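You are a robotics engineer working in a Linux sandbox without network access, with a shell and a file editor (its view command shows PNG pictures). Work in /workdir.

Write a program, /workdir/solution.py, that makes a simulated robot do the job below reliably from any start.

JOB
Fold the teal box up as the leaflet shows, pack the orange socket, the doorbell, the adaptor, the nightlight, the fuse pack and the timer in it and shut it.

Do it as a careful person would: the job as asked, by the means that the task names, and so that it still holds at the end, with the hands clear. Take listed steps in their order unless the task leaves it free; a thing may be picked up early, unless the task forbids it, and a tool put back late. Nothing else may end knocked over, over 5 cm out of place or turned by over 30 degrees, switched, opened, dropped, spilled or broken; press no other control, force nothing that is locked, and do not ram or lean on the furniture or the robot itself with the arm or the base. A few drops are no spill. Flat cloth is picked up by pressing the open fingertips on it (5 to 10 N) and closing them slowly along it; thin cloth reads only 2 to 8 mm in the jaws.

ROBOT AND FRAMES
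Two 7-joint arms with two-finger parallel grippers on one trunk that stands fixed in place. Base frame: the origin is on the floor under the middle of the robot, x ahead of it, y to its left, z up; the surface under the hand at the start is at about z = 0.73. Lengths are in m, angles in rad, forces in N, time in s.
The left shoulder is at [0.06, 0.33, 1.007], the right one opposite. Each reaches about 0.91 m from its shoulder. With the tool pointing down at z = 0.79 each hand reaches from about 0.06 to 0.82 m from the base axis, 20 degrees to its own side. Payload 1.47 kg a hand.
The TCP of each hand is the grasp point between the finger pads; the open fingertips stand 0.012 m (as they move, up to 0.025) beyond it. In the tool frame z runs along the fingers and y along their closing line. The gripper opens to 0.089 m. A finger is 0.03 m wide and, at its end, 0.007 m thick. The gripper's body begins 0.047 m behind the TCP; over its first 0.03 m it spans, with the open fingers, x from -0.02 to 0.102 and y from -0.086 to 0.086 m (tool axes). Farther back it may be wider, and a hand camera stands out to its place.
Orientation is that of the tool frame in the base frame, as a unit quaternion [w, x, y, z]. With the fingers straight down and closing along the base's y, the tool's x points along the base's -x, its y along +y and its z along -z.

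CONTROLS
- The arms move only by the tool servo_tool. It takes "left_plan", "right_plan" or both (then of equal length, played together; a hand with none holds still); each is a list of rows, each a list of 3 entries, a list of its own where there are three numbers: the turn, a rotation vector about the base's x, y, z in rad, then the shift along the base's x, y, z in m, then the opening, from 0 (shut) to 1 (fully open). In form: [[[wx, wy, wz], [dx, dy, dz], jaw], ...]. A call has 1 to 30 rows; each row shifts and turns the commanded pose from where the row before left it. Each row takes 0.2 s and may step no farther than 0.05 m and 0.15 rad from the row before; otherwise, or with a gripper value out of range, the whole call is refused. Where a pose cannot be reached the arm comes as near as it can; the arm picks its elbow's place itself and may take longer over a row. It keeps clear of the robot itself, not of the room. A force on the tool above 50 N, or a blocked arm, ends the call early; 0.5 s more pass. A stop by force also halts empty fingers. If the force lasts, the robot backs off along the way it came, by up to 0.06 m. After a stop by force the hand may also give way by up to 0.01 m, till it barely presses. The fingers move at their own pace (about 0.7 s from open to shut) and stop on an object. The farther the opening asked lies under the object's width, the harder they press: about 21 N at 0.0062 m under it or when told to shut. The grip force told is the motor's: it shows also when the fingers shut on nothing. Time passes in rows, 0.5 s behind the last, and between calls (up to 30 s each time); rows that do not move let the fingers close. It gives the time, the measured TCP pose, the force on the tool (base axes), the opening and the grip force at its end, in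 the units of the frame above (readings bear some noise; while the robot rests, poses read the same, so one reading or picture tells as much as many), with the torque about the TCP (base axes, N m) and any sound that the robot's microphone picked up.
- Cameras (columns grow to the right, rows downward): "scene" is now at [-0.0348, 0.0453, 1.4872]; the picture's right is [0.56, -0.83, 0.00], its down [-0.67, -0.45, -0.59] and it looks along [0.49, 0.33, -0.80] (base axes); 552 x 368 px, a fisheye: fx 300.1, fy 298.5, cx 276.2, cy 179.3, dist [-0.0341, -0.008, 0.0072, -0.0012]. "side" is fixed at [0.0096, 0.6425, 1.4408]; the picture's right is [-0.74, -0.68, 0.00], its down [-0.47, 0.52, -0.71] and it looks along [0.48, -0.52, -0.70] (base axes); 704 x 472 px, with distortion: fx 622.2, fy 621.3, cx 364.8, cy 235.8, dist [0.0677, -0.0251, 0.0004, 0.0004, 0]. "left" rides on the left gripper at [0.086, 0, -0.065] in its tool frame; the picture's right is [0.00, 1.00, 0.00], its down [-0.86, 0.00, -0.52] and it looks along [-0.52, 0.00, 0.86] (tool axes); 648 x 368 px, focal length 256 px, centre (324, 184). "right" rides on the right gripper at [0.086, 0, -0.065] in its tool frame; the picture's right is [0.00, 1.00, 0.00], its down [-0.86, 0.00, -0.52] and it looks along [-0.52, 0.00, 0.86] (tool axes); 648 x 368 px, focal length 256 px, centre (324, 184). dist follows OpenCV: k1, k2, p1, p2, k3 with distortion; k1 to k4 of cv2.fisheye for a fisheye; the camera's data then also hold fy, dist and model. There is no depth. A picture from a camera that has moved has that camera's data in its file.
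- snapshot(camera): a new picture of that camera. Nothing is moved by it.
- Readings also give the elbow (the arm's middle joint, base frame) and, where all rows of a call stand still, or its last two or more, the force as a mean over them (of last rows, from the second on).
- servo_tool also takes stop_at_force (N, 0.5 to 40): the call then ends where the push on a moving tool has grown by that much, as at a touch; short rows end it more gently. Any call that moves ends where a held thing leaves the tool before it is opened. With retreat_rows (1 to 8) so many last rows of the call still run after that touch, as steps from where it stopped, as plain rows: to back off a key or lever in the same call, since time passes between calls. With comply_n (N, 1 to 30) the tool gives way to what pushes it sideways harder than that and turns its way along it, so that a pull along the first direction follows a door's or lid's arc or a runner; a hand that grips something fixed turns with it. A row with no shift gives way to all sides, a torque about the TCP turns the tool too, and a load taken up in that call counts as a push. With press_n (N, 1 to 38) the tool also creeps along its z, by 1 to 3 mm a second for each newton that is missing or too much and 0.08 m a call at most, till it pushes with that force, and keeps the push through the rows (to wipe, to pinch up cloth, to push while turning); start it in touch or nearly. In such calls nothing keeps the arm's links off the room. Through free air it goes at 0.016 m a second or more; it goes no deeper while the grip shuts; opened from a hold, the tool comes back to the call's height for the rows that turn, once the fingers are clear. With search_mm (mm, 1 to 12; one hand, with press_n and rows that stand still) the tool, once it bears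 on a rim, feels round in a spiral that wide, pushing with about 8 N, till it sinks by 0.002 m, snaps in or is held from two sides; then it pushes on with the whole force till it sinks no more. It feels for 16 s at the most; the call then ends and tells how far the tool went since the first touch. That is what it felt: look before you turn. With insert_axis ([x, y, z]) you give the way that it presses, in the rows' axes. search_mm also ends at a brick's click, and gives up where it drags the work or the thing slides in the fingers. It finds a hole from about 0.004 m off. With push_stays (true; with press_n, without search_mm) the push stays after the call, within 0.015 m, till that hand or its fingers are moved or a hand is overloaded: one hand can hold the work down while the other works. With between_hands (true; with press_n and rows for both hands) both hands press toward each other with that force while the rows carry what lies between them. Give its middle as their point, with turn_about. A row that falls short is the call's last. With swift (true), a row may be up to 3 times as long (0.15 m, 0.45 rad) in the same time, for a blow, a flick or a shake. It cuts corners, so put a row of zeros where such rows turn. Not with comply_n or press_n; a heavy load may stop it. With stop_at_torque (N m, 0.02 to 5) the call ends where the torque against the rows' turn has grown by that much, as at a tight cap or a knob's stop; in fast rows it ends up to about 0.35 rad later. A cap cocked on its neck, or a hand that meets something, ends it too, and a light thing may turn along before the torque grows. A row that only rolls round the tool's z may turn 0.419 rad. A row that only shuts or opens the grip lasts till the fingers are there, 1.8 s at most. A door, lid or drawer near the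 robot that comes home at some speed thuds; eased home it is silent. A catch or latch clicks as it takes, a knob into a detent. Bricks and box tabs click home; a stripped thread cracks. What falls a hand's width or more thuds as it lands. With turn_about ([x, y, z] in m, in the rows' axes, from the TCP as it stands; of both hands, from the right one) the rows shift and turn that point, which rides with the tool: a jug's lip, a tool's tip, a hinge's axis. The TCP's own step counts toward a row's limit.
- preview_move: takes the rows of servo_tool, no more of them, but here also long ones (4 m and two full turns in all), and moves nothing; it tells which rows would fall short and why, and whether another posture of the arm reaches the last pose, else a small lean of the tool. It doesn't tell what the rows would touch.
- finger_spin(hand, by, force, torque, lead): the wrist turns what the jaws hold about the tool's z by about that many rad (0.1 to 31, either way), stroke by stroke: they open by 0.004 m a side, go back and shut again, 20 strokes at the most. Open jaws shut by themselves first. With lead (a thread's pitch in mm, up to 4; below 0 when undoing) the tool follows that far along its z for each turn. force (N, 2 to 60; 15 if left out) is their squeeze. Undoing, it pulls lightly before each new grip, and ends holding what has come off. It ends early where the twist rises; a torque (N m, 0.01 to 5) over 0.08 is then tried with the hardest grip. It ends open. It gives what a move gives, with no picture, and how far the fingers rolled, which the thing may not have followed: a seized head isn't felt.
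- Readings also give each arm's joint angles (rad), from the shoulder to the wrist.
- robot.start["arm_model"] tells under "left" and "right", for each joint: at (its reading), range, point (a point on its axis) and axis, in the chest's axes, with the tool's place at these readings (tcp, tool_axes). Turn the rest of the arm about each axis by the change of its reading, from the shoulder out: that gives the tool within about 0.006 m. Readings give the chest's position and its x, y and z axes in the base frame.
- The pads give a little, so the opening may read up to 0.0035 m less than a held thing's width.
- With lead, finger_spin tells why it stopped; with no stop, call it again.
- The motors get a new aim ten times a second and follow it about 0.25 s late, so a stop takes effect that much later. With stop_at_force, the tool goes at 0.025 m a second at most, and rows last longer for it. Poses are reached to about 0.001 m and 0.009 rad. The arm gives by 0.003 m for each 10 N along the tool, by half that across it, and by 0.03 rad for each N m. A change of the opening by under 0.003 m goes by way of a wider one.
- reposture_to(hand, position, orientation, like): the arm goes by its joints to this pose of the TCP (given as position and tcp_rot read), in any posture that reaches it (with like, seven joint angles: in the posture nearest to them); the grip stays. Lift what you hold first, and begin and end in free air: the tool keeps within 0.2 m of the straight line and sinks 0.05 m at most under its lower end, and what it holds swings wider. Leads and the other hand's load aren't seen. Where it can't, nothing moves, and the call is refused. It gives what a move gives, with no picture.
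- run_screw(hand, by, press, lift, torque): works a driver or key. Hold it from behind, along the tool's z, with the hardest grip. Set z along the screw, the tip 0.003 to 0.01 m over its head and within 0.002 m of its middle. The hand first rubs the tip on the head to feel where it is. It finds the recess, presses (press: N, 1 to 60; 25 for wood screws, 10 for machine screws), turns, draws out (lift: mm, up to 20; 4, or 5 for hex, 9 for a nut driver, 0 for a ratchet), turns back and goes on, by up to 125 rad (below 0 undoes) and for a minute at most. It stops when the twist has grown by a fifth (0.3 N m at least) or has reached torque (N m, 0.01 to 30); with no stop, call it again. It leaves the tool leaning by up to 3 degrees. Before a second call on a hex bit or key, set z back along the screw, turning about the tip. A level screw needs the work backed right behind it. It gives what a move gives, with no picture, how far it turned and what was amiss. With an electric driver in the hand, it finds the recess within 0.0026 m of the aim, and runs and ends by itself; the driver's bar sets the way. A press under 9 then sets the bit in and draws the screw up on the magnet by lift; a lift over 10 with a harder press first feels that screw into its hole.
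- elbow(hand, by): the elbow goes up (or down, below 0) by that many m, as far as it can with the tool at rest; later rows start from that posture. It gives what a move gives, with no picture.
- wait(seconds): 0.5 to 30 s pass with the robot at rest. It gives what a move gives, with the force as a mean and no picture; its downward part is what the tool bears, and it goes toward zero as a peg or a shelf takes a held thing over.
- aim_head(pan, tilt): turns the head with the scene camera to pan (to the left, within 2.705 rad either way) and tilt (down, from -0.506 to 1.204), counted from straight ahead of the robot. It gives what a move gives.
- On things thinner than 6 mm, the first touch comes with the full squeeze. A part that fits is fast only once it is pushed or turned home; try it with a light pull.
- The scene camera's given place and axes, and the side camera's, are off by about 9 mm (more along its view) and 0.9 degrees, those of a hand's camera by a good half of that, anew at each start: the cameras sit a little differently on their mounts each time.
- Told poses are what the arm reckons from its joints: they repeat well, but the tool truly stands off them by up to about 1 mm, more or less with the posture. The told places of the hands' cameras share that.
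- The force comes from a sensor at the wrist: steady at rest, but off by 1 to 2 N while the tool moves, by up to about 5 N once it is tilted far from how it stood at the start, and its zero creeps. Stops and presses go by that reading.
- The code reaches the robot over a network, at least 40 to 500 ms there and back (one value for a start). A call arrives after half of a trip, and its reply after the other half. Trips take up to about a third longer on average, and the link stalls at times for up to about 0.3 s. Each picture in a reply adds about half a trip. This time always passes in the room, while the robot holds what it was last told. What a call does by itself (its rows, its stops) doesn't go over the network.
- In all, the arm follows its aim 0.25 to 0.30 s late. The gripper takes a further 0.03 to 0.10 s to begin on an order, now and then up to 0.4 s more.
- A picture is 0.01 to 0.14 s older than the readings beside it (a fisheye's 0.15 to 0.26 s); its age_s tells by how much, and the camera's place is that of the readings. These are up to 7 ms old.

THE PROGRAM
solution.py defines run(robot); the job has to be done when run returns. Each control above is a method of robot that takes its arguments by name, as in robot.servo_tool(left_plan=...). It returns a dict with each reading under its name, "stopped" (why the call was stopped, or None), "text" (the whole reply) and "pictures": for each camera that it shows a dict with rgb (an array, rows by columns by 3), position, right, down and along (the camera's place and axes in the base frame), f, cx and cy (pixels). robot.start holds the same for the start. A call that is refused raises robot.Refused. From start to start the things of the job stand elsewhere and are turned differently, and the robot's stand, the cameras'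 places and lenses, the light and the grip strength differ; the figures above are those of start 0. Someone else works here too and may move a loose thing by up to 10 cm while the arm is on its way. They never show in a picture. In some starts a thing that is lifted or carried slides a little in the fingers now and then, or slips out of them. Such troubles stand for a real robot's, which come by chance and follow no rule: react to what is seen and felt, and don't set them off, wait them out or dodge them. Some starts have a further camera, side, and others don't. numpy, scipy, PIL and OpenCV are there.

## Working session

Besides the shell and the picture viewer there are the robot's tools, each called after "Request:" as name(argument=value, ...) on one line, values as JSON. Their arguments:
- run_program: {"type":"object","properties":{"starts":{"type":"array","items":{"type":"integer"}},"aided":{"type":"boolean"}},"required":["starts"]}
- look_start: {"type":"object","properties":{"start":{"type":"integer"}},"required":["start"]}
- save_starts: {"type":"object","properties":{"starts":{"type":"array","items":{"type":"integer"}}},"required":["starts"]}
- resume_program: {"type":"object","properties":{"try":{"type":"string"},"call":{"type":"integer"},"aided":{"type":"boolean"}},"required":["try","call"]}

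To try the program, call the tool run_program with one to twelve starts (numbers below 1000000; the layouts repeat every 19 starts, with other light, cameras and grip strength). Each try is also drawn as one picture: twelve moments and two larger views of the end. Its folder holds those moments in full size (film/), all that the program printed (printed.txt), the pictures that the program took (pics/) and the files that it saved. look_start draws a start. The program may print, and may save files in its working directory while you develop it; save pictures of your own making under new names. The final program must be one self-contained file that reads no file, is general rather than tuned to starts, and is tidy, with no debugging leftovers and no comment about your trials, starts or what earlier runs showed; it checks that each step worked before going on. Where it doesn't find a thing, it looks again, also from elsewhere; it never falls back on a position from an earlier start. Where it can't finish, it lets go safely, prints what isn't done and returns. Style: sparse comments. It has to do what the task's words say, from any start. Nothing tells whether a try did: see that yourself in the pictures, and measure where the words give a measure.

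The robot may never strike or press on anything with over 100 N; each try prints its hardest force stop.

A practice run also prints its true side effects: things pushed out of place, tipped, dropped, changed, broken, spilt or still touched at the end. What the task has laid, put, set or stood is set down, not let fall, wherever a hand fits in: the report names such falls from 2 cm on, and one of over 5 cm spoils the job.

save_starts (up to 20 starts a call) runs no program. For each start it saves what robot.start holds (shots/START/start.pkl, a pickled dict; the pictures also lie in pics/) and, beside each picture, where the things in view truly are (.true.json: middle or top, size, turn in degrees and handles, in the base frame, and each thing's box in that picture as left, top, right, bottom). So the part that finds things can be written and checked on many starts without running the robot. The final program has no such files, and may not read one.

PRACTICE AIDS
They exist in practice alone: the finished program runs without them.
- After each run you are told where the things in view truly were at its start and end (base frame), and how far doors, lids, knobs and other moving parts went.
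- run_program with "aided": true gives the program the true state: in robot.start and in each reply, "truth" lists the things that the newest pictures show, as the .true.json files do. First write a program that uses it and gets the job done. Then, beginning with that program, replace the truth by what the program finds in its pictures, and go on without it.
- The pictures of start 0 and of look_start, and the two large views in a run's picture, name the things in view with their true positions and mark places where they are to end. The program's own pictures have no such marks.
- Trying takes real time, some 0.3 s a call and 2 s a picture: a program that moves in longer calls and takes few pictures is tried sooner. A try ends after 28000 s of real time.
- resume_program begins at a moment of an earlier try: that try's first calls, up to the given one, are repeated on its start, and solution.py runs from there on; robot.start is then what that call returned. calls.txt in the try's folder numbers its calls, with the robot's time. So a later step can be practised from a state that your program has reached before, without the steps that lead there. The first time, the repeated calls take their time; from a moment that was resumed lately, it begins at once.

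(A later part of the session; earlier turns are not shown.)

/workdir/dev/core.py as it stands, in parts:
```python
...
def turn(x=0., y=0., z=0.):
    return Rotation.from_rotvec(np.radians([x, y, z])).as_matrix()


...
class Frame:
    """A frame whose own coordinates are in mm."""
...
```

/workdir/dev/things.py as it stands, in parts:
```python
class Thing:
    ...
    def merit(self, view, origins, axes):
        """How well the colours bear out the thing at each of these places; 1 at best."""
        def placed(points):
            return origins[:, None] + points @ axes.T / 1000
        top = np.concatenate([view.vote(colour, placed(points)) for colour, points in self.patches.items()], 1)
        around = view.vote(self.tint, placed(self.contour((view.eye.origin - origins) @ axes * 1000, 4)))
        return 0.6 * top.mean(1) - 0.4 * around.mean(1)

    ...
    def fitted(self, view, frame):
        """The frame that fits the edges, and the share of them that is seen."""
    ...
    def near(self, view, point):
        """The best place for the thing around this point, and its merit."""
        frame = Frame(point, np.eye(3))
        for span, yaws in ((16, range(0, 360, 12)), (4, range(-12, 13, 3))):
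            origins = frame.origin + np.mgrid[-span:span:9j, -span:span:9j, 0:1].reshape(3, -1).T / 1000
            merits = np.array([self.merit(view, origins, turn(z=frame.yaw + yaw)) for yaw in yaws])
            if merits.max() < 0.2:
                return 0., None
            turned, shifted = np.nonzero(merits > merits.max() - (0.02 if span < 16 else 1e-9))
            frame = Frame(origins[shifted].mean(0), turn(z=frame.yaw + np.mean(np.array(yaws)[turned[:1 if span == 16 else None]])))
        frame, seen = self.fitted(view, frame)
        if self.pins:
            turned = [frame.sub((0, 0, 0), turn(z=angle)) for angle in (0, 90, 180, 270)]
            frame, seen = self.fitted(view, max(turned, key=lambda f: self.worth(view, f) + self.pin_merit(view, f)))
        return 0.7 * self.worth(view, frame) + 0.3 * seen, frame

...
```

```bash
cd /workdir; cat dev/lid.py; echo ------; cat dev/lib0.py; echo ------; cat dev/s1.py
```

```text
def rise(e):
    return np.array([0, -cos(e), sin(e)])


def lid_frame(box, back, lid):
    """Origin in the lid's hinge, x along it, y out of the lid's inner face, z toward the flap."""
    return box.sub((0, -74, 1.5) + 49 * rise(back), turn(x=90 - lid))


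def flap_frame(lid, angle):
    return lid.sub((0, 0, 138), turn(x=-angle))


def wing_frame(lid, su, angle):
    return lid.swung((87 * su, 0, 0), turn(z=su * angle))


def tipped(box, angle):
    return box.swung((0, 76, 0), turn(x=-angle))


def on_lid(lid, su, u, s, n, gap, lean=20, **how):
    """The jaws astride the lid from above, the wrist leaning toward the wing on side su."""
    return lid.pose((su * u, n, s), aim(90 - 90 * su, lean * su), gap, **how)


def front_grip(box, gap=9, up=0, lean=0, **how):
    return box.pose((lean * (1.3 + up / 52), 71.5, 16 + abs(lean) / 4 + up), aim(0, lean), gap, **how)


def take_front(a, box, lean=0):
    a.move(left=[front_grip(box, 40, 110, lean), front_grip(box, 40, 45, lean)])
    a.move(left=[front_grip(box, 40, 0, lean), front_grip(box, 20, 0, lean), front_grip(box, lean=lean, grip=True)], step=20, rest=3, tag='front')


def leave_front(a, box, lean=0):
    a.move(left=[front_grip(box, 36, 0, lean)] * 4 + [front_grip(box, 36, 50, lean)], step=20, rest=0)


def fold_wings(a, box, most=108):
    def held(angle, gap, out=0, behind=0, **how):
        return on_lid(wing_frame(lid, su, angle), su, 112 + out, 96 + out / 3, -behind, gap, **how)
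    a.move(left=[front_grip(tipped(box, t), grip=True) for t in range(5, 41, 5)], tag='tip')
    for su in (1, -1):
        shown = tipped(Frame((0.40 - 0.04 * su, -0.05, TABLE + 0.02), np.eye(3)), 40)
        lid = lid_frame(shown, 46, 53)
        a.move(left=front_grip(shown, grip=True), step=15); a.look('side')
        a.move(right=[held(0, 60, 0, 130), held(0, 60, 45, 80), held(0, 60, 45)], tag='beside'); a.look('right')
        a.move(right=held(0, 60), step=25, tag='astride')
        a.move(right=[held(0, g) for g in (45, 30, 15)] + [held(0, 3, grip=True)], rest=3, tag='pinch')
        a.move(right=[held(t, 3, grip=True) for t in np.linspace(0, most, 17)], rest=2, tag='most'); a.look('side', 'right')
        a.move(right=[held(t, 3, grip=True) for t in np.linspace(most, 55, 9)], tag='55')
        a.move(right=[held(55, 20)] * 3 + [held(55, 20, 45), held(0, 20, 45), held(0, 20, 45, 80), held(0, 20, 0, 130)], tag='out'); a.look('right')
    a.move(right=box.pose((0, -310, 230), aim(0)))
    a.move(left=[front_grip(tipped(box, t), grip=True) for t in range(40, -1, -5)], step=15, tag='untip')


def fold_flap(a, box, most=115):
    def held(angle, gap=3, r=10, **how):
        k = angle / most
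        return flap_frame(lid_frame(box, 44 - 11 * k, 51 - 5 * k), angle).pose((0, 0, r), aim(0), gap, **how)
    a.move(right=[held(0, 60, 70), held(0, 60)], step=20)
    a.move(right=[held(0, g) for g in (45, 30, 15)] + [held(0, grip=True)], rest=3, tag='pinch')
    a.move(right=[held(t, grip=True) for t in np.linspace(0, most, 20)], rest=5, tag='roll'); a.look('right')
    a.move(right=[held(t, grip=True) for t in np.linspace(most, 60, 10)])
    a.move(right=[held(60, 40)] * 4 + [held(60, 40, 70)], step=20); a.look('right', 'side')


def squeeze_flap(a, box, hold=15):
    lid = lid_frame(box, 44, 51)

    def fork(s, n, gap, **how):
        return lid.pose((0, n, s), aim(0), gap, **how)

    def push(angle, r=30, behind=5):
        n = r * sin(angle) + 1.5
        return fork(141 + r * cos(angle), (n - behind) / 2, n + behind)
    a.move(right=[fork(215, 40, 36), fork(215, 0, 36), fork(170, 6, 36)], rest=2, tag='over')
    a.move(right=[fork(142, 8, 38)] + [push(t) for t in (100, 115, 130, 140, 150)], step=8, rest=2, tag='150'); a.look('right')
    a.move(right=[fork(88, 2.5, 20), fork(88, 2.5, 8, grip=True)], step=8, rest=3, tag='shut'); a.look('right', 'side')
    a.wait(hold)
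    a.move(right=[fork(88, g / 2 - 4, g) for g in (16, 24, 32, 40, 48, 56, 62)], rest=2, tag='open')
    a.move(right=[fork(88, 20, 70), fork(200, 20, 70)], tag='out'); a.look('right', 'side')


def turn_box(a, box, goal, lean):
    way = [Frame(box.origin + k * (goal.origin - box.origin) + (0, 0, 0.004), turn(z=box.yaw + k * (goal.yaw - box.yaw)))
           for k in np.linspace(0, 1, 16)]
    a.move(left=[front_grip(f, lean=lean, grip=True) for f in way + [goal]], step=15, tag='turn')


def shut_lid(a, box):
    def fork(su, e, wing=92, off=0, wider=0, up=0):
        lid = lid_frame(box, min(89, 44 + (e - 51) * 0.8), e)
        r = np.interp(e, [145, 162], [24, 14])
        axes = aim(90 - su * (90 + np.interp(e, [51, 110], [35, 30])), 18 * su, np.interp(e, [51, 110, 160], [-32, 0, 8]))
        gap = np.interp(e, [51, 65, 80, 125, 145, 162], [39, 32, 30, 31, 38, 40]) + wider
        p = wing_frame(lid, su, wing).point((su * (87 + r), -1.5, 100))
        return box.pose(box.local(p) + (su * off, 0, up), axes, gap, at=(-16, -su * gap / 2, 0))

    def both(way, **how):
        a.move(left=way(1), right=way(-1), **how)
    both(lambda su: [fork(su, 51, 55, 40, 12, 110), fork(su, 51, 55, 40, 12)], tag='beside')
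    a.look('left', 'right', 'side')
    both(lambda su: [fork(su, 51, w, 0, 12) for w in range(55, 93, 6)], step=8, rest=2, tag='wings'); a.look('left', 'right')
    path = [51, 80, 110, 130, 145, 162]
    for e0, e1 in zip(path, path[1:]):
        both(lambda su: [fork(su, e, wider=np.interp(e, [51, 65], [12, 0])) for e in np.linspace(e0, e1, 8)[1:]], tag=f'e{e1}'); a.look('left', 'right', 'side')
    a.wait(20)
    both(lambda su: [fork(su, 162, off=4), fork(su, 162, off=4, up=8)], rest=3, tag='off'); a.look('left', 'right', 'side')
    both(lambda su: [fork(su, 162, off=4, up=16)], rest=3, tag='off'); a.look('left', 'right', 'side')


ITEMS = {
    'nightlight': (60, 36, 18, (50, -50, 0), -9, 0, 27),
    'orange socket': (90, 37, 0, (-36, -49.5, 0), 0, 0, 27),
    'doorbell': (68, 30, 0, (-5, 44.5, 0), 0, 90, 0),
    'fuse pack': (50, 34, 0, (-4, -0.5, 90), 0, 0, 0),
    'adaptor': (54, 34, 18, (-54, 4, 0), -9, 0, 0),
    'timer': (62, 44, 18, (50, 10, 180), -9, 0, 0)}


def pack(a, box):
    for name, (length, width, pins, (u, v, yaw), along, across, push) in ITEMS.items():
        a.look('side')
        t = a.truth[name]
        item = Frame.on_table(*t['centre'][:2], t['yaw'] - 90 * (t['size'][1] > t['size'][0]))
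        goal = box.sub((u, v + push, 3), turn(z=yaw))
        size = length if across else width

        def at(f, az, gap, up, **how):
            return f.pose((along, 0, 9 + up), aim(az), gap, **how)

        def cost(az):
            c = []
            for f in (item, goal):
                p = at(f, az, size, 0)
                d = p.p - (0.06, 0.33, 0)
                c.append(abs(angles_of('left', p)[0] - np.degrees(np.arctan2(d[1], d[0]))))
            return max(c)
        az = min((across, across + 180), key=cost)
        a.move(left=[at(item, az, size + 16, 130), at(item, az, size + 16, 40)], tag=name + f' {cost(az):.0f}'); a.look('left')
        t = a.truth[name]
        item = Frame.on_table(*t['centre'][:2], t['yaw'] - 90 * (t['size'][1] > t['size'][0]))
        a.move(left=[at(item, az, size + 16, 40), at(item, az, size + 16, 0)], step=15)
        a.move(left=at(item, az, size, 0, grip=True), rest=3, tag='grip')
        a.move(left=at(item, az, size, 70, grip=True), rest=5, tag='lift'); a.look('left')
        a.move(left=[at(goal, az, size, 70, grip=True)], tag='over')
        a.move(left=[at(goal, az, size, 25, grip=True)], step=15)
        a.move(left=at(goal, az, size, -3, grip=True), stop_at_force=5, tag='down')
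        a.jaws(left=size + 4)
        if push:
            axes = box.axes.T @ a.at['left'].axes
            finger = lambda d, z: box.pose((u + along / 2, v + width / 2 + 12 + d, z), axes)
            a.move(left=[a.shifted('left', (0, 0, 28))], step=15, rest=0)
            a.move(left=[finger(push + 7, 40)] * 2 + [finger(push + 7, 12)], step=15)
            a.move(left=[finger(0, 12)], step=5, tag='push')
            a.move(left=[finger(5, 14)], rest=0)
        a.move(left=[a.shifted('left', (0, 0, 20)), a.shifted('left', (0, 0, 120))], step=20, tag='up'); a.look('left')
        log(name, box.local(a.truth[name]['centre']).round(1), a.truth[name]['yaw'])


def tuck_flap(a, box):
    def brace(ajar, off=0):
        top, foot = box.local(lid_frame(box, 90, 180 - ajar).point((0, -1.5, 68))), np.array([0, -76.5 - off, 28])
        d = top - foot
        return box.pose((top + foot) / 2, aim(180, 0, -np.degrees(np.arctan2(d[2], d[1]))), min(np.linalg.norm(d), FULL_GAP))

    def tuck(ajar, angle, off=0):
        flap = flap_frame(lid_frame(box, 90, 180 - ajar), angle)
        return box.pose(box.local(flap.point((0, -1.5 - off, 19))), aim(90, 20, np.interp(angle, [60, 100], [35, 18])), at=(-16, 0, 0))
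    a.move(left=[a.shifted('left', (0, 30, 70))], right=[a.shifted('right', (0, -30, 70))])
    over = brace(30, 6)
    a.move(left=box.pose((40, 110, 190), aim(90, 20, 30)), right=[over._replace(p=over.p + (0, -0.05, 0.13)), over._replace(p=over.p + (0, 0, 0.05))], tag='over')
    a.look('left', 'right', 'side')
    a.move(right=[over, brace(27, 3), brace(24), brace(22)], step=8, tag='brace'); a.look('right', 'side')
    a.move(left=[tuck(22, 60, 25)] + [tuck(22, t) for t in range(60, 113, 4)], step=15, rest=3, tag='flap'); a.look('left', 'right', 'side')
    a.move(left=[tuck(t, 112) for t in range(20, 12, -2)], right=[brace(t) for t in range(20, 12, -2)], rest=2, tag='in'); a.look('left', 'right', 'side')
    a.move(left=[tuck(14, 100), tuck(14, 88), a.shifted('left', box.axes @ (0, 25, 8))], step=4, tag='off'); a.look('left', 'right')
    top = lambda z: box.pose((0, 48, z), aim(90, 0, 0))
    a.move(left=[a.shifted('left', (0, 0, 50)), top(100), top(84)], tag='top')
    for z in (70, 60, 54, 50, 47):
        a.move(left=top(z), step=4, rest=3, tag=f'z{z}'); a.look('left', 'right')
    a.wait(30)
    a.move(left=[top(55), top(120)], right=[a.shifted('right', box.axes @ (0, -12, 12)), a.shifted('right', box.axes @ (0, -30, 100))], step=10, tag='clear'); a.look('left', 'right', 'side')
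    for k in range(3):
        a.wait(30); a.look('left', 'right', 'side')
------
import numpy as np, json
from scipy.spatial.transform import Rotation as Rot
np.set_printoptions(precision=4, suppress=True, linewidth=200)
rad=np.radians
def log(*a):
    with open('log.txt','a') as f: print(*a,file=f)
def rot_of(q): return Rot.from_quat([q[1],q[2],q[3],q[0]]).as_matrix()
def rv(v): return Rot.from_rotvec(v).as_matrix()
def Rz(a): return rv([0,0,a])
def tool_rot(o):
    "o = (az, lean_x, lean_y) degrees: camera side azimuth and where the wrist leans"
    return rv([-rad(o[2]),rad(o[1]),0])@Rz(rad(o[0]))@np.diag([1.,-1,-1])
def ori_of(R):
    up=-R[:,2]; s=np.hypot(up[0],up[1]); a=np.arctan2(s,up[2])
    l=up[:2]/max(s,1e-9)*a
    x=(rv([-l[1],l[0],0]).T@R)[:,0]
    az=np.degrees(np.arctan2(x[1],x[0]))
    if az<-165: az+=360
    return np.array([az,*np.degrees(l)])
H=('left','right')
class Bot:
    def __init__(s,robot):
        s.r=robot; s.st=robot.start; s.p={}; s.o={}; s.j={}
        for h in H:
            s.sync(h); s.j[h]=min(1.0,s.st[h+'_finger_gap']/0.0888)
            if s.j[h]<0.08: s.j[h]=0.0
        s.c=np.zeros(3); s.psi=0; s.truth={}
        s.take(s.st)
    def take(s,r):
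        for t in r.get('truth',[]): s.truth[t['name']]=t
        return {t['name']:t for t in r.get('truth',[])}
    def frame(s):
        b=s.truth['teal box']; s.c=np.array([b['centre'][0],b['centre'][1],0.73]); s.psi=rad((b['yaw']%360)-180)
    def sync(s,h):
        s.p[h]=np.array(s.st[h+'_position']); s.o[h]=ori_of(rot_of(s.st[h+'_tcp_rot']))
    def W(s,p): return s.c+Rz(s.psi)@(np.array(p,float)/1000)
    def B(s,p): return Rz(s.psi).T@(np.array(p)-s.c)*1000
    def WO(s,o): return np.array([o[0]+np.degrees(s.psi),*(Rz(s.psi)[:2,:2]@np.array(o[1:],float))])
    def pose(s,p,o,off=(0,0,0)):
        o=s.WO(o); return s.W(p)-tool_rot(o)@(np.array(off)/1000),o
    def rows(s,h,way,step,turn=0.14):
        rows=[]; p,o=s.p[h],s.o[h]
        for q,oo,j in way:
            oo=np.array(oo,float)
            n=int(max(1,np.ceil(np.linalg.norm(q-p)/step-1e-6),np.ceil((abs(oo[0]-o[0])+np.linalg.norm(oo[1:]-o[1:]))/np.degrees(turn))))
            for k in range(n):
                a,b=o+(oo-o)*k/n,o+(oo-o)*(k+1)/n
                rows.append([Rot.from_matrix(tool_rot(b)@tool_rot(a).T).as_rotvec().tolist(),((q-p)/n).tolist(),float(j)])
            p,o=q,oo; s.j[h]=j
        s.p[h],s.o[h]=p,o
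        return rows
    def go(s,left=None,right=None,**kw):
        for k in range(4):
            why=s.go1(left,right,**kw)
            if not why or 'held thing' not in s.st['text']: return why
            near=lambda w,h: w and w[min(len(w)-1,1+int(np.argmin([np.linalg.norm(q[0]-s.p[h]) for q in w]))):]
            left,right=near(left,'left'),near(right,'right')
    def go1(s,left=None,right=None,step=0.04,rest=1,tag='',turn=0.14,**kw):
        plan={h:s.rows(h,w,step,turn) for h,w in (('left',left),('right',right)) if w}
        n=max(len(v) for v in plan.values())+rest
        for h,v in plan.items(): v+= [[[0,0,0],[0,0,0],float(s.j[h])]]*(n-len(v))
        for k in range(0,n,30):
            s.st=s.r.servo_tool(**{h+'_plan':v[k:k+30] for h,v in plan.items()},**kw)
            if s.st['stopped']:
                for h in plan: s.sync(h)
                break
            for h in plan:
                if h+' hand out of reach' in s.st['text']: log('   SHORT',[l for l in s.st['text'].split('\n') if 'out of reach' in l])
        s.rep(tag,plan)
        return s.st['stopped']
    def press(s,h,n,rows=4,**kw):
        s.st=s.r.servo_tool(**{h+'_plan':[[[0,0,0],[0,0,0],float(s.j[h])]]*rows},press_n=n,push_stays=True,insert_axis=[0,0,-1],**kw)
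        s.sync(h); s.rep('press',[h])
    def rel(s,h,d,j=None):
        return [(s.p[h]+Rz(s.psi)@np.array(d)/1000,s.o[h],s.j[h] if j is None else j)]
    def rep(s,tag,hands=H):
        t=f"[{s.st['time_s']:.1f}] {tag}"
        for h in hands:
            f=s.st.get(h+'_mean force',s.st[h+'_ft_force'])
            t+=f" |{h[0]} tcp {s.B(s.st[h+'_position']).round(1)} err {(s.B(s.st[h+'_position'])-s.B(s.p[h])).round(1)} F {(Rz(s.psi).T@f).round(1)} gap {s.st[h+'_finger_gap']*1000:.1f}"
        if len(hands)==1: t+=f" g{s.st[list(hands)[0]+'_gripper_force']:.0f}"
        for l in s.st['text'].split('\n'):
            if not l.startswith(('left','right','time','chest','head','truth')): t+=' || '+('touch' if 'as much as was asked' in l else l[:200])
        log(t)
    def look(s,*cams):
        seen={}
        for c in cams or ('side',): seen.update(s.take(s.r.snapshot(camera=c)))
        b=s.truth['teal box']
        log('    ',b['centre'],b['yaw'],b['tilt'],{''.join(w[0] for w in n.split()[2:]):t['now'] for n,t in seen.items() if 'now' in t and abs(t['now'])>0.5})
def tipz(gap): return 12+np.sqrt(55**2-(gap/2-8.9)**2)-42.04
def corner(j,sx=-1,sy=-1): return np.array([15.*sx,44.4*j*sy,tipz(88.8*j)-1.5])
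sg={'left':1,'right':-1}
------
def sides1(b):
    P=b.pose
    J=0.5; tip=corner(J)
    O=lambda h,l=8:(-90*sg[h],l*sg[h],35*sg[h])
    T=lambda h:b.B(b.st[h+'_position']+rot_of(b.st[h+'_tcp_rot'])@np.array(tip)/1000)
    F=lambda h:Rz(b.psi).T@b.st[h+'_ft_force']
    both=lambda f,**k:b.go(left=f('left'),right=f('right'),**k)
    both(lambda h:[(*P((100*sg[h],150*sg[h],200),(-90*sg[h],0,0)),J)],tag='up')
    both(lambda h:[(*P((147*sg[h],0,60),O(h),tip),J),(*P((147*sg[h],0,12),O(h),tip),J)],tag='over')
    for h in H:
        b.go(**{h:b.rel(h,(0,0,-20))},tag='touch',stop_at_force=3)
    both(lambda h:b.rel(h,(0,0,0.3)))
    p0={h:b.p[h].copy() for h in H}; z0={h:T(h)[2] for h in H}
    D=lambda h,x,z:(p0[h]+Rz(b.psi)@np.array([-sg[h]*(7+x),0,z])/1000,b.o[h],J)
    x=0; dz={h:0 for h in H}; last=0
    arc=lambda z:48.5-np.sqrt(48.5**2-z*z)
    for f,z in [(0,0),(6,0),(10,0),(14,5),(19,7),(21,9),(20,14),(17,20),(13,26),(9,33)]:
        f0=(F('left')[0]-F('right')[0])/2
        if f: x+=(f-f0)/1.5+arc(z)-arc(last)
        last=z
        both(lambda h:[D(h,x,z+dz[h])],step=0.01,rest=0,tag=f'{f},{z} x{x:.1f}')
        for h in H: dz[h]+=0.9*(z-(T(h)[2]-z0[h]))*(f>0)
    b.look('side')
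    both(lambda h:[D(h,-7,20)],step=0.01)
    b.look('side'); b.frame()

def hold(b,t):
    while t>0: b.st=b.r.wait(seconds=min(t,30)); t-=30
    b.rep('held')

def sides2(b,amax=140,t=120):
    P=b.pose
    both=lambda f,**k:b.go(left=f('left'),right=f('right'),**k)
    J=0.36; tip=corner(J)
    def at(h,a):
        if a<=90:
            u=91.5+48.5*np.cos(rad(a))+1.5*np.sin(rad(a)); z=1.5+48.5*np.sin(rad(a))-10
            u-=9*np.tan(rad(10))
        else:
            u=91.5+38*np.cos(rad(a))+1.5*np.sin(rad(a)); z=1.5+38*np.sin(rad(a))-1.5*np.cos(rad(a))
        return (*P((u*sg[h],0,max(z,5)),(-90*sg[h],np.interp(a,[0,90,160],[14,10,20])*sg[h],30*sg[h]),tip),J)
    both(lambda h:[(*P((150*sg[h],0,25),(-90*sg[h],14*sg[h],30*sg[h]),tip),J)],rest=3)
    both(lambda h:[(*P((146*sg[h],0,6),(-90*sg[h],14*sg[h],30*sg[h]),tip),J)])
    both(lambda h:[at(h,x) for x in list(np.arange(18,amax,6))+[amax]],rest=2,tag=f'a{amax}')
    b.look('side')
    for k in range(t//30): hold(b,30)
    both(lambda h:[at(h,x) for x in np.arange(amax,65,-8)],rest=2,tag=f'back')
    both(lambda h:b.rel(h,(5*sg[h],0,70)))
    b.look('side'); b.frame()

def ear(b,su,sv,amax=150,t=0):
    P=b.pose
    fold,hold_=('left','right') if sv>0 else ('right','left')
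    oh=(90*sv,0,-30*sv); of=(-90*sv,0,30*sv)
    tipc=(0,0,25)
    b.go(**{hold_:[(*P((93*su,-40*sv,100),oh,tipc),0.45)],fold:[(*P((126*su,105*sv,100),of,tipc),0)]},tag='over')
    b.go(**{hold_:[(*P((93*su,-30*sv,50),oh,tipc),0.45),(*P((91.5*su,-30*sv,24),oh,tipc),0.45)],fold:[(*P((126*su,105*sv,50),of,tipc),0),(*P((126*su,105*sv,28),of,tipc),0)]},step=0.02)
    b.go(**{hold_:b.rel(hold_,(0,0,0),0)},tag='pinch')
    def at(a):
        d=np.array([-su*np.sin(rad(a)),sv*np.cos(rad(a))]); n=np.array([su*np.cos(rad(a)),sv*np.sin(rad(a))])
        c=np.array([91.5*su,71*sv])+36*d
        c=c+n*1.5+np.array([np.tanh(n[0]*4)*9,13*sv*np.tanh(abs(n[1])*2.5)])
        return (*P((c[0],c[1],28),of,tipc),0)
    b.go(**{fold:[at(a) for a in list(np.arange(0,amax,8))+[amax]]},rest=2,tag='ear')
    b.look('side',fold)
    if t: hold(b,t)
    b.go(**{fold:[at(a) for a in np.arange(amax,60,-12)]+[(*P((60*su,115*sv,100),of,tipc),0)]},tag='back')
    b.go(**{hold_:b.rel(hold_,(0,0,0),0.45)},tag='open')
    b.go(**{hold_:[(*P((91.5*su,-40*sv,100),oh,tipc),0.45)]})
    b.look('side'); b.frame()

def dirn(a): return np.array([np.cos(rad(a)),np.sin(rad(a))])
def front1(b,U=0,lift=35):
    P=b.pose; h='left'
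    oh=(-90,0,-22); tipc=(0,0,25); V=-22
    C=(0,7,25); K=(0,13,11)
    def at(t):
        o=(0,0,np.interp(t,[0,45,100],[30,30,10]))
        k=np.array([74.5,1.5])+97*dirn(t); c=np.array([74.5,1.5])+80*dirn(t)+1.5*dirn(t-90)
        w=np.interp(t,[45,70],[0,1])
        return ((1-w)*P((U,*k),o,K)[0]+w*P((U,*c),o,C)[0],b.WO(o),0)
    b.go(right=[(*P((93,V-10,120),(90,0,0),tipc),0.45),(*P((93,V-10,120),oh,tipc),0.45)],left=[(*P((0,170,120),(0,0,0),tipc),0),(*P((U,190,80),(0,0,30),K),0)],tag='over')
    b.go(right=[(*P((93,V,50),oh,tipc),0.45),(*P((91.5,V,24),oh,tipc),0.45)],left=[(*P((U,190,21),(0,0,30),K),0)],step=0.02)
    b.go(right=b.rel('right',(0,0,0),0),tag='pinch')
    down=b.rel('right',(0,0,0))
    b.go(right=b.rel('right',(-3,0,lift)),step=0.015,tag='lift')
    b.look('left')
    b.go(left=[at(12)],step=0.008,tag='in')
    b.go(left=[at(t) for t in range(16,45,4)],right=down,step=0.008,tag='44')
    b.look('left')
    b.go(left=[at(t) for t in range(50,101,5)],tag='100')
    b.look('left')
    def tip(v,z,gap,lean=0):
        "pad-side tip corner of the inner finger at (v,z)"
        return (*P((U,v,z),(0,0,lean),(0,gap/2,tipz(gap))),gap/88.8)
    b.go(left=[tip(58,78,0,8),tip(50,72,0,6),tip(44,65,0,3),tip(40,58,0),tip(39,56,0,-3)],tag='172')
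    b.look('left')
    b.go(left=[tip(39,56,g,-3) for g in (8,16,24,32,40,48,56)],rest=2,tag='open')
    b.look('left')
    b.go(left=[tip(39,51,56),tip(39,45,56)],tag='190')
    b.look('left')
    b.go(left=[tip(39,44,50),tip(39,43,44),tip(40,40,39)],tag='200')
    b.look('left')
    b.go(left=[tip(42,35,35),tip(46,30,31),tip(52,25,25)],tag='235')
    b.look('left')
    b.go(left=[tip(57,22,19),tip(62,20,14)],tag='260')
    b.look('left')
    b.go(left=[(*P((U,71.5,18),(0,0,0),tipc),0)],rest=4,tag='pinch')
    b.look('left')
    b.go(left=b.rel(h,(0,0,0),0.45),right=b.rel('right',(0,0,0),0.45),rest=3,tag='open')
    b.go(left=b.rel(h,(0,0,100),0.45),right=b.rel('right',(0,0,100),0.45))
    b.look('side','left')

def back1(b,tilt=8):
    P=b.pose; tipc=(0,0,25)
    def holder(t,j=0,z=16):
        d=np.array([71.5-76,z]); c,s=np.cos(rad(t)),np.sin(rad(t))
        return (*P((0,76+d[0]*c+d[1]*s,-d[0]*s+d[1]*c),(0,0,t),tipc),j)
    K=(0,-13,11); C=(0,-7,25); o=(0,0,-45)
    def at(t):
        d=np.array([-np.cos(rad(t)),np.sin(rad(t))]); n=np.array([-np.sin(rad(t)),-np.cos(rad(t))])
        k=np.array([-74,1.5])+212*d+1.5*n; c=np.array([-74,1.5])+np.interp(t,[60,90],[195,165])*d+1.5*n
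        w=np.interp(t,[45,70],[0,1])
        return ((1-w)*P((0,*k),o,K)[0]+w*P((0,*c),o,C)[0],b.WO(o),0)
    b.go(left=[holder(0,0.4,80)],right=[(*P((0,-200,150),(0,0,0),tipc),0),(*P((0,-325,80),o,K),0)],tag='over')
    b.go(left=[holder(0,0.4)],right=[(*P((0,-325,28),o,K),0)],step=0.02)
    b.go(left=[holder(0)],rest=2,tag='pinch')
    b.go(left=[holder(t) for t in (2,4,6,tilt)],tag='tilt')
    b.look('right','side')
    b.go(right=[at(7)],step=0.012,tag='in')
    b.look('right')
    b.go(left=[holder(t) for t in (6,4,2,0)],right=[at(t) for t in range(10,41,5)],tag='40')
    b.look('right','side')
    b.go(right=[at(t) for t in range(45,91,5)],tag='90')
    b.look('right','side')
    b.go(right=[at(t) for t in (95,100,105)],tag='105')
    b.look('right','side')
    hold(b,30)
    b.go(right=[at(t) for t in range(100,39,-10)],tag='back')
    b.look('right','side')

def d_(e): return np.array([-np.cos(rad(e)),np.sin(rad(e))])
def chain(e1,e2,s=138): return np.array([-74,1.5])+49*d_(e1)+s*d_(e2)
def flap1(b,U=0):
    P=b.pose; tipc=(0,0,25)
    def grip(e1,e2,f,r,gap,j=None):
        return (*P((U,*(chain(e1,e2)+r*d_(e2+f))),(0,0,e2+f-90),(0,0,tipz(gap))),gap/88.8 if j is None else j)
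    b.go(right=[(*P((U,-290,170),(0,0,-40),tipc),0),grip(44,51,1,70,70)],rest=3,tag='over')
    b.go(right=[grip(44,51,1,10,70)],step=0.02)
    b.look('right','side')
    b.go(right=[grip(44,51,1,10,g) for g in (60,50,40,30,20,10,0)],rest=2,tag='pinch')
    b.look('right')
    b.go(right=[grip(np.interp(f,[0,115],[44,33]),np.interp(f,[0,115],[52,46]),f,10,0) for f in range(5,116,5)],tag='roll')
    b.look('right','side')
    hold(b,5)
    b.go(right=[grip(np.interp(f,[60,115],[42,33]),np.interp(f,[60,115],[52,46]),f,10,0) for f in range(110,59,-5)],tag='unroll')
    b.go(right=[grip(42,52,60,10,30)],rest=3)
    b.go(right=[grip(42,52,60,70,30)],rest=1)
    b.look('right','side')

def lidpose(b,U,e1,e2,s,n,gap,lean=0,az=0,j=None):
    "finger tips' middle at (U,s,n) of the lid, tool along the lid, leaning in its plane"
    q=chain(e1,e2,s)+n*d_(e2+90)
    R=rv([-rad(e2-90),0,0])@tool_rot((az,lean,0))
    o=ori_of(R)
    if az<-90 and o[0]>0: o[0]-=360
    return (*b.pose((U,*q),o,(0,0,tipz(gap))),gap/88.8 if j is None else j)
def flap2(b,U=25):
    L=lambda *a,**k:lidpose(b,U,*a,**k)
    b.go(right=[L(44,51,215,6,36),L(44,51,165,6,36)],rest=2,tag='over')
    b.look('right')
    b.go(right=[L(44,51,140,6,36)],step=0.008,tag='140')
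    b.look('right')
    b.go(right=[L(44,51,120,6,36)],step=0.008,tag='120')
    b.look('right')
    b.go(right=[L(44,51,95,9,34)],step=0.008,tag='95')
    b.look('right')
    b.go(right=[L(np.interp(e,[51,90],[44,46]),e,95,10,30,lean=(e-51)/2) for e in (60,70,80,90)],tag='up')
    b.look('right')
    b.go(right=[L(46,90,95,g/2-3,g,lean=20) for g in (24,16,8)]+[L(46,90,95,1,6,lean=20,j=0)],rest=2,tag='shut')
    b.look('right','side')
def wing(b,h,su,amax=158,t=15):
    P=b.pose; v0,z=chain(46,90,97)
    def at(a,r=None,back=0,dz=0):
        r=r or np.interp(a,[20,70],[35,30])
        o=(-90,su*np.interp(a,[0,100],[15,30]),np.interp(a,[30,120],[0,20]))
        d=np.array([su*np.cos(rad(a)),np.sin(rad(a))]); m=np.array([su*np.sin(rad(a)),-np.cos(rad(a))])
        c=np.array([87*su,v0])+r*d+(1.5+back)*m
        return (*P((*c,z+dz),o,(-16*np.tanh(3*np.cos(rad(a))),7*su,24)),0)
    b.go(**{h:[at(0,back=15,dz=110)]},tag='over')
    b.go(**{h:[at(0,back=15)]})
    b.go(**{h:[at(a) for a in range(0,41,8)]},tag='40'); b.look('side',h)
    b.go(**{h:[at(a) for a in range(48,97,8)]},tag='96'); b.look('side',h)
    b.go(**{h:[at(a) for a in range(104,amax,8)]+[at(amax)]},rest=2,tag='max'); b.look('side',h)
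    hold(b,t)
    b.go(**{h:[at(a) for a in range(amax,80,-12)]+[at(80,back=15),at(80,back=15,dz=110)]},tag='back'); b.look('side',h)
```

```bash
cd /workdir; cat tmp/t3.py; echo -----; cat tmp/t1.py; echo ----; cat tmp/t4.py; echo ----; cat solution.py | tail -70; echo; sed -n '/^def run/,$p' runs/022_start9/solution.py; sed -n '/^def run/,$p' runs/023_start9/solution.py; ls runs
```

```text
import sys,pickle,time,json
exec(open('dev/core.py').read()+open('dev/see.py').read()+open('dev/things.py').read())
np.set_printoptions(precision=1,suppress=True,linewidth=200)
def truth(t,th):
    f=Frame.on_table(*t['centre'][:2],t['yaw']-90*(t['size'][1]>t['size'][0])); return f.sub((-th.pins/2,0,0))
for s in (0,2,5,16):
    sh=pickle.load(open(f'runs/039_start{s}/shots.pkl','rb'))
    views=[View(h,c,np.zeros(6)) for t,h,c,p,tr in sh]
    T={t['name']:t for x in sh for t in x[4]}
    b=T['teal box']; m={h:np.zeros(6) for h in HANDS}
    Card(Frame.on_table(*b['centre'][:2],b['yaw']-180)).fitted(views,mounts=m,reaches=(14,8,4,2))
    for n,th in THINGS.items():
        out=f'{s} {n:14}'; t0=time.time()
        for k in (0,1,2,6):
            v=views[k]; mer,f=th.find(v,lambda p:(p[...,0]>.18)&(p[...,0]<.8)&(p[...,1]<.55))
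            g=truth(T[n],th)
            if f is None: out+=' | none'+' '*22; continue
            per=360 if th.pins else 180
            out+=f' | {mer:.2f} {g.local(f.origin)[:2]} {(f.yaw-g.yaw+per/2)%per-per/2:.0f}'.ljust(29)
        print(out,f'{time.time()-t0:.1f}')
-----
import sys,pickle,time
exec(open('dev/core.py').read()+open('dev/see.py').read())
np.set_printoptions(precision=2,suppress=True,linewidth=200)
res={}
for s in (0,2,5,16):
    sh=pickle.load(open(f'runs/039_start{s}/shots.pkl','rb'))
    views=[View(h,c,np.zeros(6)) for t,h,c,p,tr in sh]
    T={t['name']:t for x in sh for t in x[4]}
    t0=time.time()
    card=Card(Frame.on_table(.45,-.1,0)).searched(views[:2],160,180); print('coarse',card.box.origin,card.box.yaw,time.time()-t0)
    card=card.searched(views[:2],24,6); print('coarse',card.box.origin*1000,card.box.yaw,time.time()-t0)
    for sel in ([0,1,2,3,4,5,6,7],[0,1,2,3,4,5],[0,1,4,5,6,7],[0,1,4,5]):
        m={h:np.zeros(6) for h in HANDS}; vs=[views[i] for i in sel]; t0=time.time()
        c=card.fitted(vs,mounts=m,reaches=(14,8,4,2))
        print(s,sel,c.box.origin*1000,round(c.box.yaw,2),m['left'],m['right'],c.support(vs),round(time.time()-t0,1))
        if len(sel)==8:
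            for v in vs:
                o,rim,uv,out,off=c.match(v,5)
                # px -> mm
                P=c.places(o,rim)
                for k in range(len(o)):
                    if np.isfinite(off[k]):
                        pn=list(PANELS.values())[o[k]]; i=np.argmin(np.linalg.norm(pn.rim[:,:2]-rim[k,:2],axis=1))
                        d=(v.pixels(c.box.point(rim[k]+pn.out[i]))-uv[k])@out[k]
                        if d>0.6: res.setdefault((str(list(PANELS)[o[k]]),tuple(pn.out[i,:2].round(2))),[]).append((rim[k,0],rim[k,1],off[k]/d))
    print('   truth',T['teal box']['centre'],T['teal box']['yaw'])
for k,v in sorted(res.items()):
    v=np.array(v); t=v[:,:2]@np.array([-k[1][1],k[1][0]]); o=np.argsort(t); q=np.array_split(o,3)
    print(k[0],np.array(k[1]),len(v),[ (v[i,:2].mean(0).round(0).tolist(),round(float(np.median(v[i,2])),1)) for i in q if len(i)])
----
import sys,pickle,time,json
exec(open('dev/core.py').read()+open('dev/see.py').read()+open('dev/things.py').read())
rows=[]
for n,cols in (('adaptor',('cold','black','gold')),('fuse pack',('yellow',)),('orange socket',('orange',)),('timer',('cold',)),('nightlight',('cold',))):
    R=[[] for _ in range(len(cols)+1)]
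    for s in (0,2,5,16):
        sh=pickle.load(open(f'runs/039_start{s}/shots.pkl','rb'))
        T={t['name']:t for x in sh for t in x[4]}
        for k in (0,1,2,6):
            v=View(sh[k][1],sh[k][2],np.zeros(6)); uv=v.pixels(np.array(T[n]['centre'])).round().astype(int)
            if not(0<uv[0]<648 and 0<uv[1]<368): continue
            cut=lambda im:cv2.resize(cv2.getRectSubPix(im.astype('f'),(70,70),tuple(map(float,uv))),None,fx=1.8,fy=1.8)
            R[0].append(cut(v.rgb)); print(n,s,k,v.rgb[uv[1],uv[0]].round(),np.median(v.rgb[v.colours['wood']>0],0).round())
            for i,c in enumerate(cols):
                m=cut(v.colours[c]); R[i+1].append(np.dstack([128+m*300,128+m*300-60*(m>0),128+m*300-60*(m>0)]))
    for r in R: rows.append(np.hstack((r+[r[0]*0]*14)[:14]))
cv2.imwrite('tmp/a.png',np.vstack(rows)[...,::-1].clip(0,255).astype('u1'))
----
                if stopped or hand + ' hand out of reach' in text:
                    self.at[hand] = self.measured(hand)
            if stopped and 'held thing' in text and hitches < 12:
                hitches += 1
                todo = self.spread({hand: poses[max(done - 2, 0):] or poses[-1:] for hand, poses in todo.items()}, 48)
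                length = max(map(len, todo.values()))
                todo = {hand: poses + poses[-1:] * (length - len(poses)) for hand, poses in todo.items()}
                continue
            if stopped and 'stop_at_force' in options and 'as much as was asked' in text:
                return True
            if stopped:
                raise Failed('a move was stopped: ' + str(stopped))
            for hand, poses in todo.items():
                if np.linalg.norm(self.at[hand].p - poses[:30][-1].p) > 0.004:
                    raise Failed(f'the {hand} hand cannot reach its place')
            todo = {hand: poses[30:] for hand, poses in todo.items()}
        return False

    def jaws(self, rest=2, **gaps):
        self.move(rest=rest, **{hand: self.shifted(hand, gap=gap) for hand, gap in gaps.items()})

    def wait(self, seconds):
        self.state = self.robot.wait(seconds=seconds)

# ---- development aids
np.set_printoptions(precision=4, suppress=True, linewidth=200)
def log(*a):
    with open('log.txt','a') as f: print(*a,file=f)
class Dbg(Arms):
    def __init__(s,robot):
        super().__init__(robot); s.truth={}; s.take(robot.start); s.F=Frame((0,0,TABLE),np.eye(3))
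        for h in HANDS:
            if s.state[h+'_gripper_force']>10: s.at[h]=s.at[h]._replace(gap=0.)
    def take(s,r):
        d={t['name']:t for t in r.get('truth',[])}; s.truth.update(d); return d
    def box(s):
        b=s.truth['teal box']; s.F=Frame.on_table(*b['centre'][:2],b['yaw']%360-180); return s.F
    def move(s,tag='',**k):
        hands=[h for h in HANDS if h in k]
        try: return super().move(**k)
        finally: s.rep(tag,hands)
    def rep(s,tag,hands=HANDS):
        st=s.state; t=f"[{st['time_s']:.1f}] {tag}"
        for h in hands:
            p=s.F.local(st[h+'_position'])
            t+=f" |{h[0]} {p.round(1)} e{(p-s.F.local(s.at[h].p)).round(1)} F{(s.force(h)@s.F.axes).round(1)} gap {s.gap(h):.1f}"
        for l in st['text'].split('\n'):
            if 'out of reach' in l or not l.startswith(('left','right','time','chest','head','truth')): t+=' || '+('touch' if 'as much as was asked' in l else l[:170])
        log(t)
    def look(s,*cams):
        seen={}
        for c in cams or ('side',):
            try: seen.update(s.take(s.robot.snapshot(camera=c)))
            except s.robot.Refused: pass
        b=s.truth.get('teal box')
        if b: log('    ',b['centre'],b['yaw'],b['tilt'],' '.join(f"{''.join(w[0] for w in n.split()[2:])}={t['now']}" for n,t in sorted(seen.items()) if 'now' in t and abs(t['now'])>0.5))
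def run(robot):
    a=Dbg(robot); a.look('scene'); box=a.box()
    a.move(right=Pose(np.array([.4,-.17,1.0]),aim(90),70))
    sg=1
    for gap,lean in ((70,20),(70,30),(70,40),(70,50),(0,40)):
        at=lambda f,z:f.pose((0,-40,z),aim(-90,0,-lean),gap,at=(15,0,-1.5))
        a.move(right=[at(box,100),at(box,15)],tag=f'over {gap} {lean}',rest=2); a.at['right']=a.measured('right')
        a.move(right=at(box,-5),stop_at_force=3,tag='touch')
        z=box.local(a.at['right'].p+a.at['right'].axes@np.array([15,0,tip_depth(gap)-1.5])/1000)[2]; log('z',z)
        a.move(right=at(box,z-3),rest=2,tag='press')
        g=box.sub((0,-30*sg,0),turn(z=-10*sg)); sg=-sg
        a.move(right=at(g,z-3),step=8,rest=2,tag='drag')
        a.move(right=at(g,100),tag='up'); a.look('scene'); box=a.box()
        log('goal',g.origin,g.yaw)

def run(robot):
    b=Bot(robot); b.look('side'); b.frame(); P=b.pose; U=0; tipc=(0,0,25); h='left'
    def tip(v,z,gap,lean=0,j=None):
        return (*P((U,v,z),(0,0,lean),(0,gap/2,tipz(gap))),gap/88.8 if j is None else j)
    b.j['right']=0
    b.go(left=[tip(39,43,45),tip(40,38,41),tip(42,32,38)],tag='215')
    b.go(left=[tip(45,26,35),tip(47,20,32),tip(48,13,32),tip(49,7,32)],tag='240')
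    b.look('left')
    b.go(left=[tip(52,7.5,26),tip(55,8,21,0,0)],rest=4,tag='shut')
    b.look('left')
    for v,z,g,l in [(57,9,19,0),(59,10,17,0),(61,11,15,0),(63,12,13,0),(65,12,11,0)]:
        b.go(left=[tip(v,z,g,l,0)],rest=3,tag=str(g))
        b.look('left')
    b.go(left=b.rel(h,(0,0,0),0.45),right=b.rel('right',(0,0,0),0.45),rest=3,tag='open')
    b.go(left=b.rel(h,(0,0,100),0.45),right=b.rel('right',(0,0,100),0.45))
    b.look('side','left')
def run(robot):
    b=Bot(robot); b.look('side'); b.frame(); P=b.pose; U=0; tipc=(0,0,25); h='left'
    b.go(left=[(*P((0,71.5,70),(0,0,0),tipc),0)],rest=3,tag='over')
    b.go(left=[(*P((0,71.5,57),(0,0,0),tipc),0)],tag='over')
    b.go(left=b.rel(h,(0,0,-12)),stop_at_force=3,tag='touch')
    b.look('left')
    for k in range(6):
        b.go(left=b.rel(h,(0,0,-1.2)),rest=2,tag='down')
        b.look('left')
    b.go(left=b.rel(h,(0,0,40)),tag='up')
    b.look('left')
    print(b.st['text'])
002_start0
003_start9
004_start9
005_start9
006_start9
007_start9
008_start9
009_start9
010_start9
011_start9
012_start9
013_start9
014_start9
015_start9
016_start9
017_start9
018_start9
019_start9
020_start9
021_start9
022_start9
023_start9
024_start9
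025_start9
026_start9
027_start9
028_start9
029_start9
030_start9
031_start9
032_start9
033_start9
034_start9
035_start9
036_start9
037_start9
038_start9
039_start0
039_start16
039_start2
039_start5
040_start18
```

```bash
cd /workdir; python3 - <<'E'
s=open('dev/things.py').read()
old=s[s.index("        frame = Frame(point, np.eye(3))\n"):s.index("        frame, seen = self.fitted(view, frame)\n        if self.pins")]
new='''        frame = Frame(point, np.eye(3))
        for span, yaws, slack in ((16, np.arange(0, 360, 12), 0), (4, np.arange(-12, 13, 3), 0.02)):
            origins = frame.origin + np.mgrid[-span:span:9j, -span:span:9j, 0:1].reshape(3, -1).T / 1000
            merits = np.array([self.merit(view, origins, turn(z=frame.yaw + yaw)) for yaw in yaws])
            if merits.max() < 0.2:
                return 0., None
            turned, shifted = np.argwhere(merits >= merits.max() - slack)[:None if slack else 1].T
            frame = Frame(origins[shifted].mean(0), turn(z=frame.yaw + yaws[turned].mean()))
'''
open('dev/things.py','w').write(s.replace(old,new))
E
python3 tmp/t3.py
```

```text
0 nightlight     | 0.97 [0.7 0.3] 0           | none                       | 0.94 [0.6 1. ] -1          | 0.90 [ 0.9 -0.3] 1         0.4
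0 orange socket  | none                       | none                       | 0.94 [-0.3  0.8] 0         | 0.56 [12.9  0.3] 2         0.1
0 doorbell       | 1.00 [-0.1 -0.4] -0        | 0.52 [ 130.6 -317.5] 43    | 0.97 [ 0.2 -0.4] -0        | 0.96 [-0.7 -0.9] 0         0.5
0 fuse pack      | 1.00 [0.1 0. ] 0           | 0.99 [-1.2 -0. ] 0         | none                       | 0.93 [-0.8  0.5] 0         0.2
0 adaptor        | 0.99 [-0.1  0.8] -0        | 0.58 [-373.1  636.6] 77    | 0.93 [-0.   0.3] -0        | 0.59 [16.2 36.9] -13       1.7
0 timer          | 0.95 [ 0.5 -0.7] -0        | 0.91 [ 0.3 -1.7] -0        | 0.98 [ 0.3 -0.3] -0        | 0.97 [ 0.4 -1. ] -0        0.2
2 nightlight     | none                       | 0.95 [1.5 1.1] -1          | none                       | 0.75 [2.7 1.3] -5          0.2
2 orange socket  | 0.97 [-0.6 -1.5] 0         | 0.98 [-0.2 -0.1] 1         | 0.92 [-0.2  0.1] 0         | 0.95 [ 0.6 -1.2] 0         0.2
2 doorbell       | 0.99 [ 2.1 -0.3] 0         | 0.90 [ 0.4 -0.3] -0        | 0.67 [0.6 0.4] 0           | 0.94 [1.5 0.8] 0           0.7
2 fuse pack      | 1.00 [1.2 0.3] -0          | 0.99 [-0.8  0.1] 0         | 0.99 [-0.5  0.1] 0         | 0.93 [0.2 1.5] 0           0.2
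2 adaptor        | 0.94 [-1.4  0.1] -0        | 0.67 [-1.4 -0.2] 90        | 0.54 [-184.7 -342.9] 22    | 0.99 [-1.2 -0.1] -0        1.0
2 timer          | 0.54 [ 1.2 -1.6] 0         | 0.23 [ -68.9 -435.3] 94    | none                       | 0.95 [ 1.2 -0.7] -0        0.2
5 nightlight     | 0.97 [ 0.9 -0.3] 2         | 0.95 [0.1 1.2] -0          | 1.00 [0.9 0.1] 4           | 0.99 [0.8 1.2] -1          0.3
5 orange socket  | 0.97 [-1.3  0.6] -0        | 0.98 [-0.9 -0.2] -0        | none                       | none                       0.1
5 doorbell       | 1.00 [-0.1 -1.3] -0        | 1.00 [0.3 0.2] -0          | 1.00 [ 0.2 -0.3] -1        | 1.00 [ 0.6 -0.6] -0        0.2
5 fuse pack      | 1.00 [ 0.1 -0.4] 0         | 1.00 [-0.4  0.1] 1         | 1.00 [0.2 0.4] 0           | 0.97 [ 0.2 -0.2] 1         0.2
5 adaptor        | 0.98 [-0.6 -0.3] -0        | 0.98 [-0.4 -0.3] 1         | 0.49 [-310.5   78.3] -54   | 0.96 [-0.4 -0.3] 1         0.9
5 timer          | 0.98 [ 0.1 -0.2] 0         | 0.77 [ 0.8 -0.2] -1        | none                       | 0.96 [0.6 0.1] -0          0.2
16 nightlight     | 0.57 [ 0.6 -0.5] -1        | none                       | 0.96 [1.8 0.3] -1          | 0.83 [ 1.3 -0.6] -3        0.3
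16 orange socket  | 0.91 [ 0.6 -0.2] 0         | none                       | 0.90 [1.2 0.6] 1           | 0.95 [ 1.1 -0.8] 0         0.2
16 doorbell       | 1.00 [-0.3 -1.2] 1         | 0.99 [ 1.  -0.9] 0         | 0.98 [ 0.7 -1.6] 0         | 0.96 [-0.1 -2.2] 1         0.2
16 fuse pack      | 1.00 [-0.7 -1.2] 0         | 0.75 [13.  -9.9] -88       | 0.95 [-0.2 -2.2] 0         | 0.92 [-1.4 -2.3] 1         0.3
16 adaptor        | 0.94 [0.1 1.7] -2          | 0.98 [-1.2  1. ] -0        | 0.46 [ 52.4 477.6] -55     | 1.00 [-0.   2.5] 0         0.7
16 timer          | 0.89 [-0.1  0.2] 2         | 0.76 [-0.1 -0.3] 4         | 0.96 [ 2.  -0.5] -2        | 0.94 [ 0.5 -1.5] 1         0.3
```

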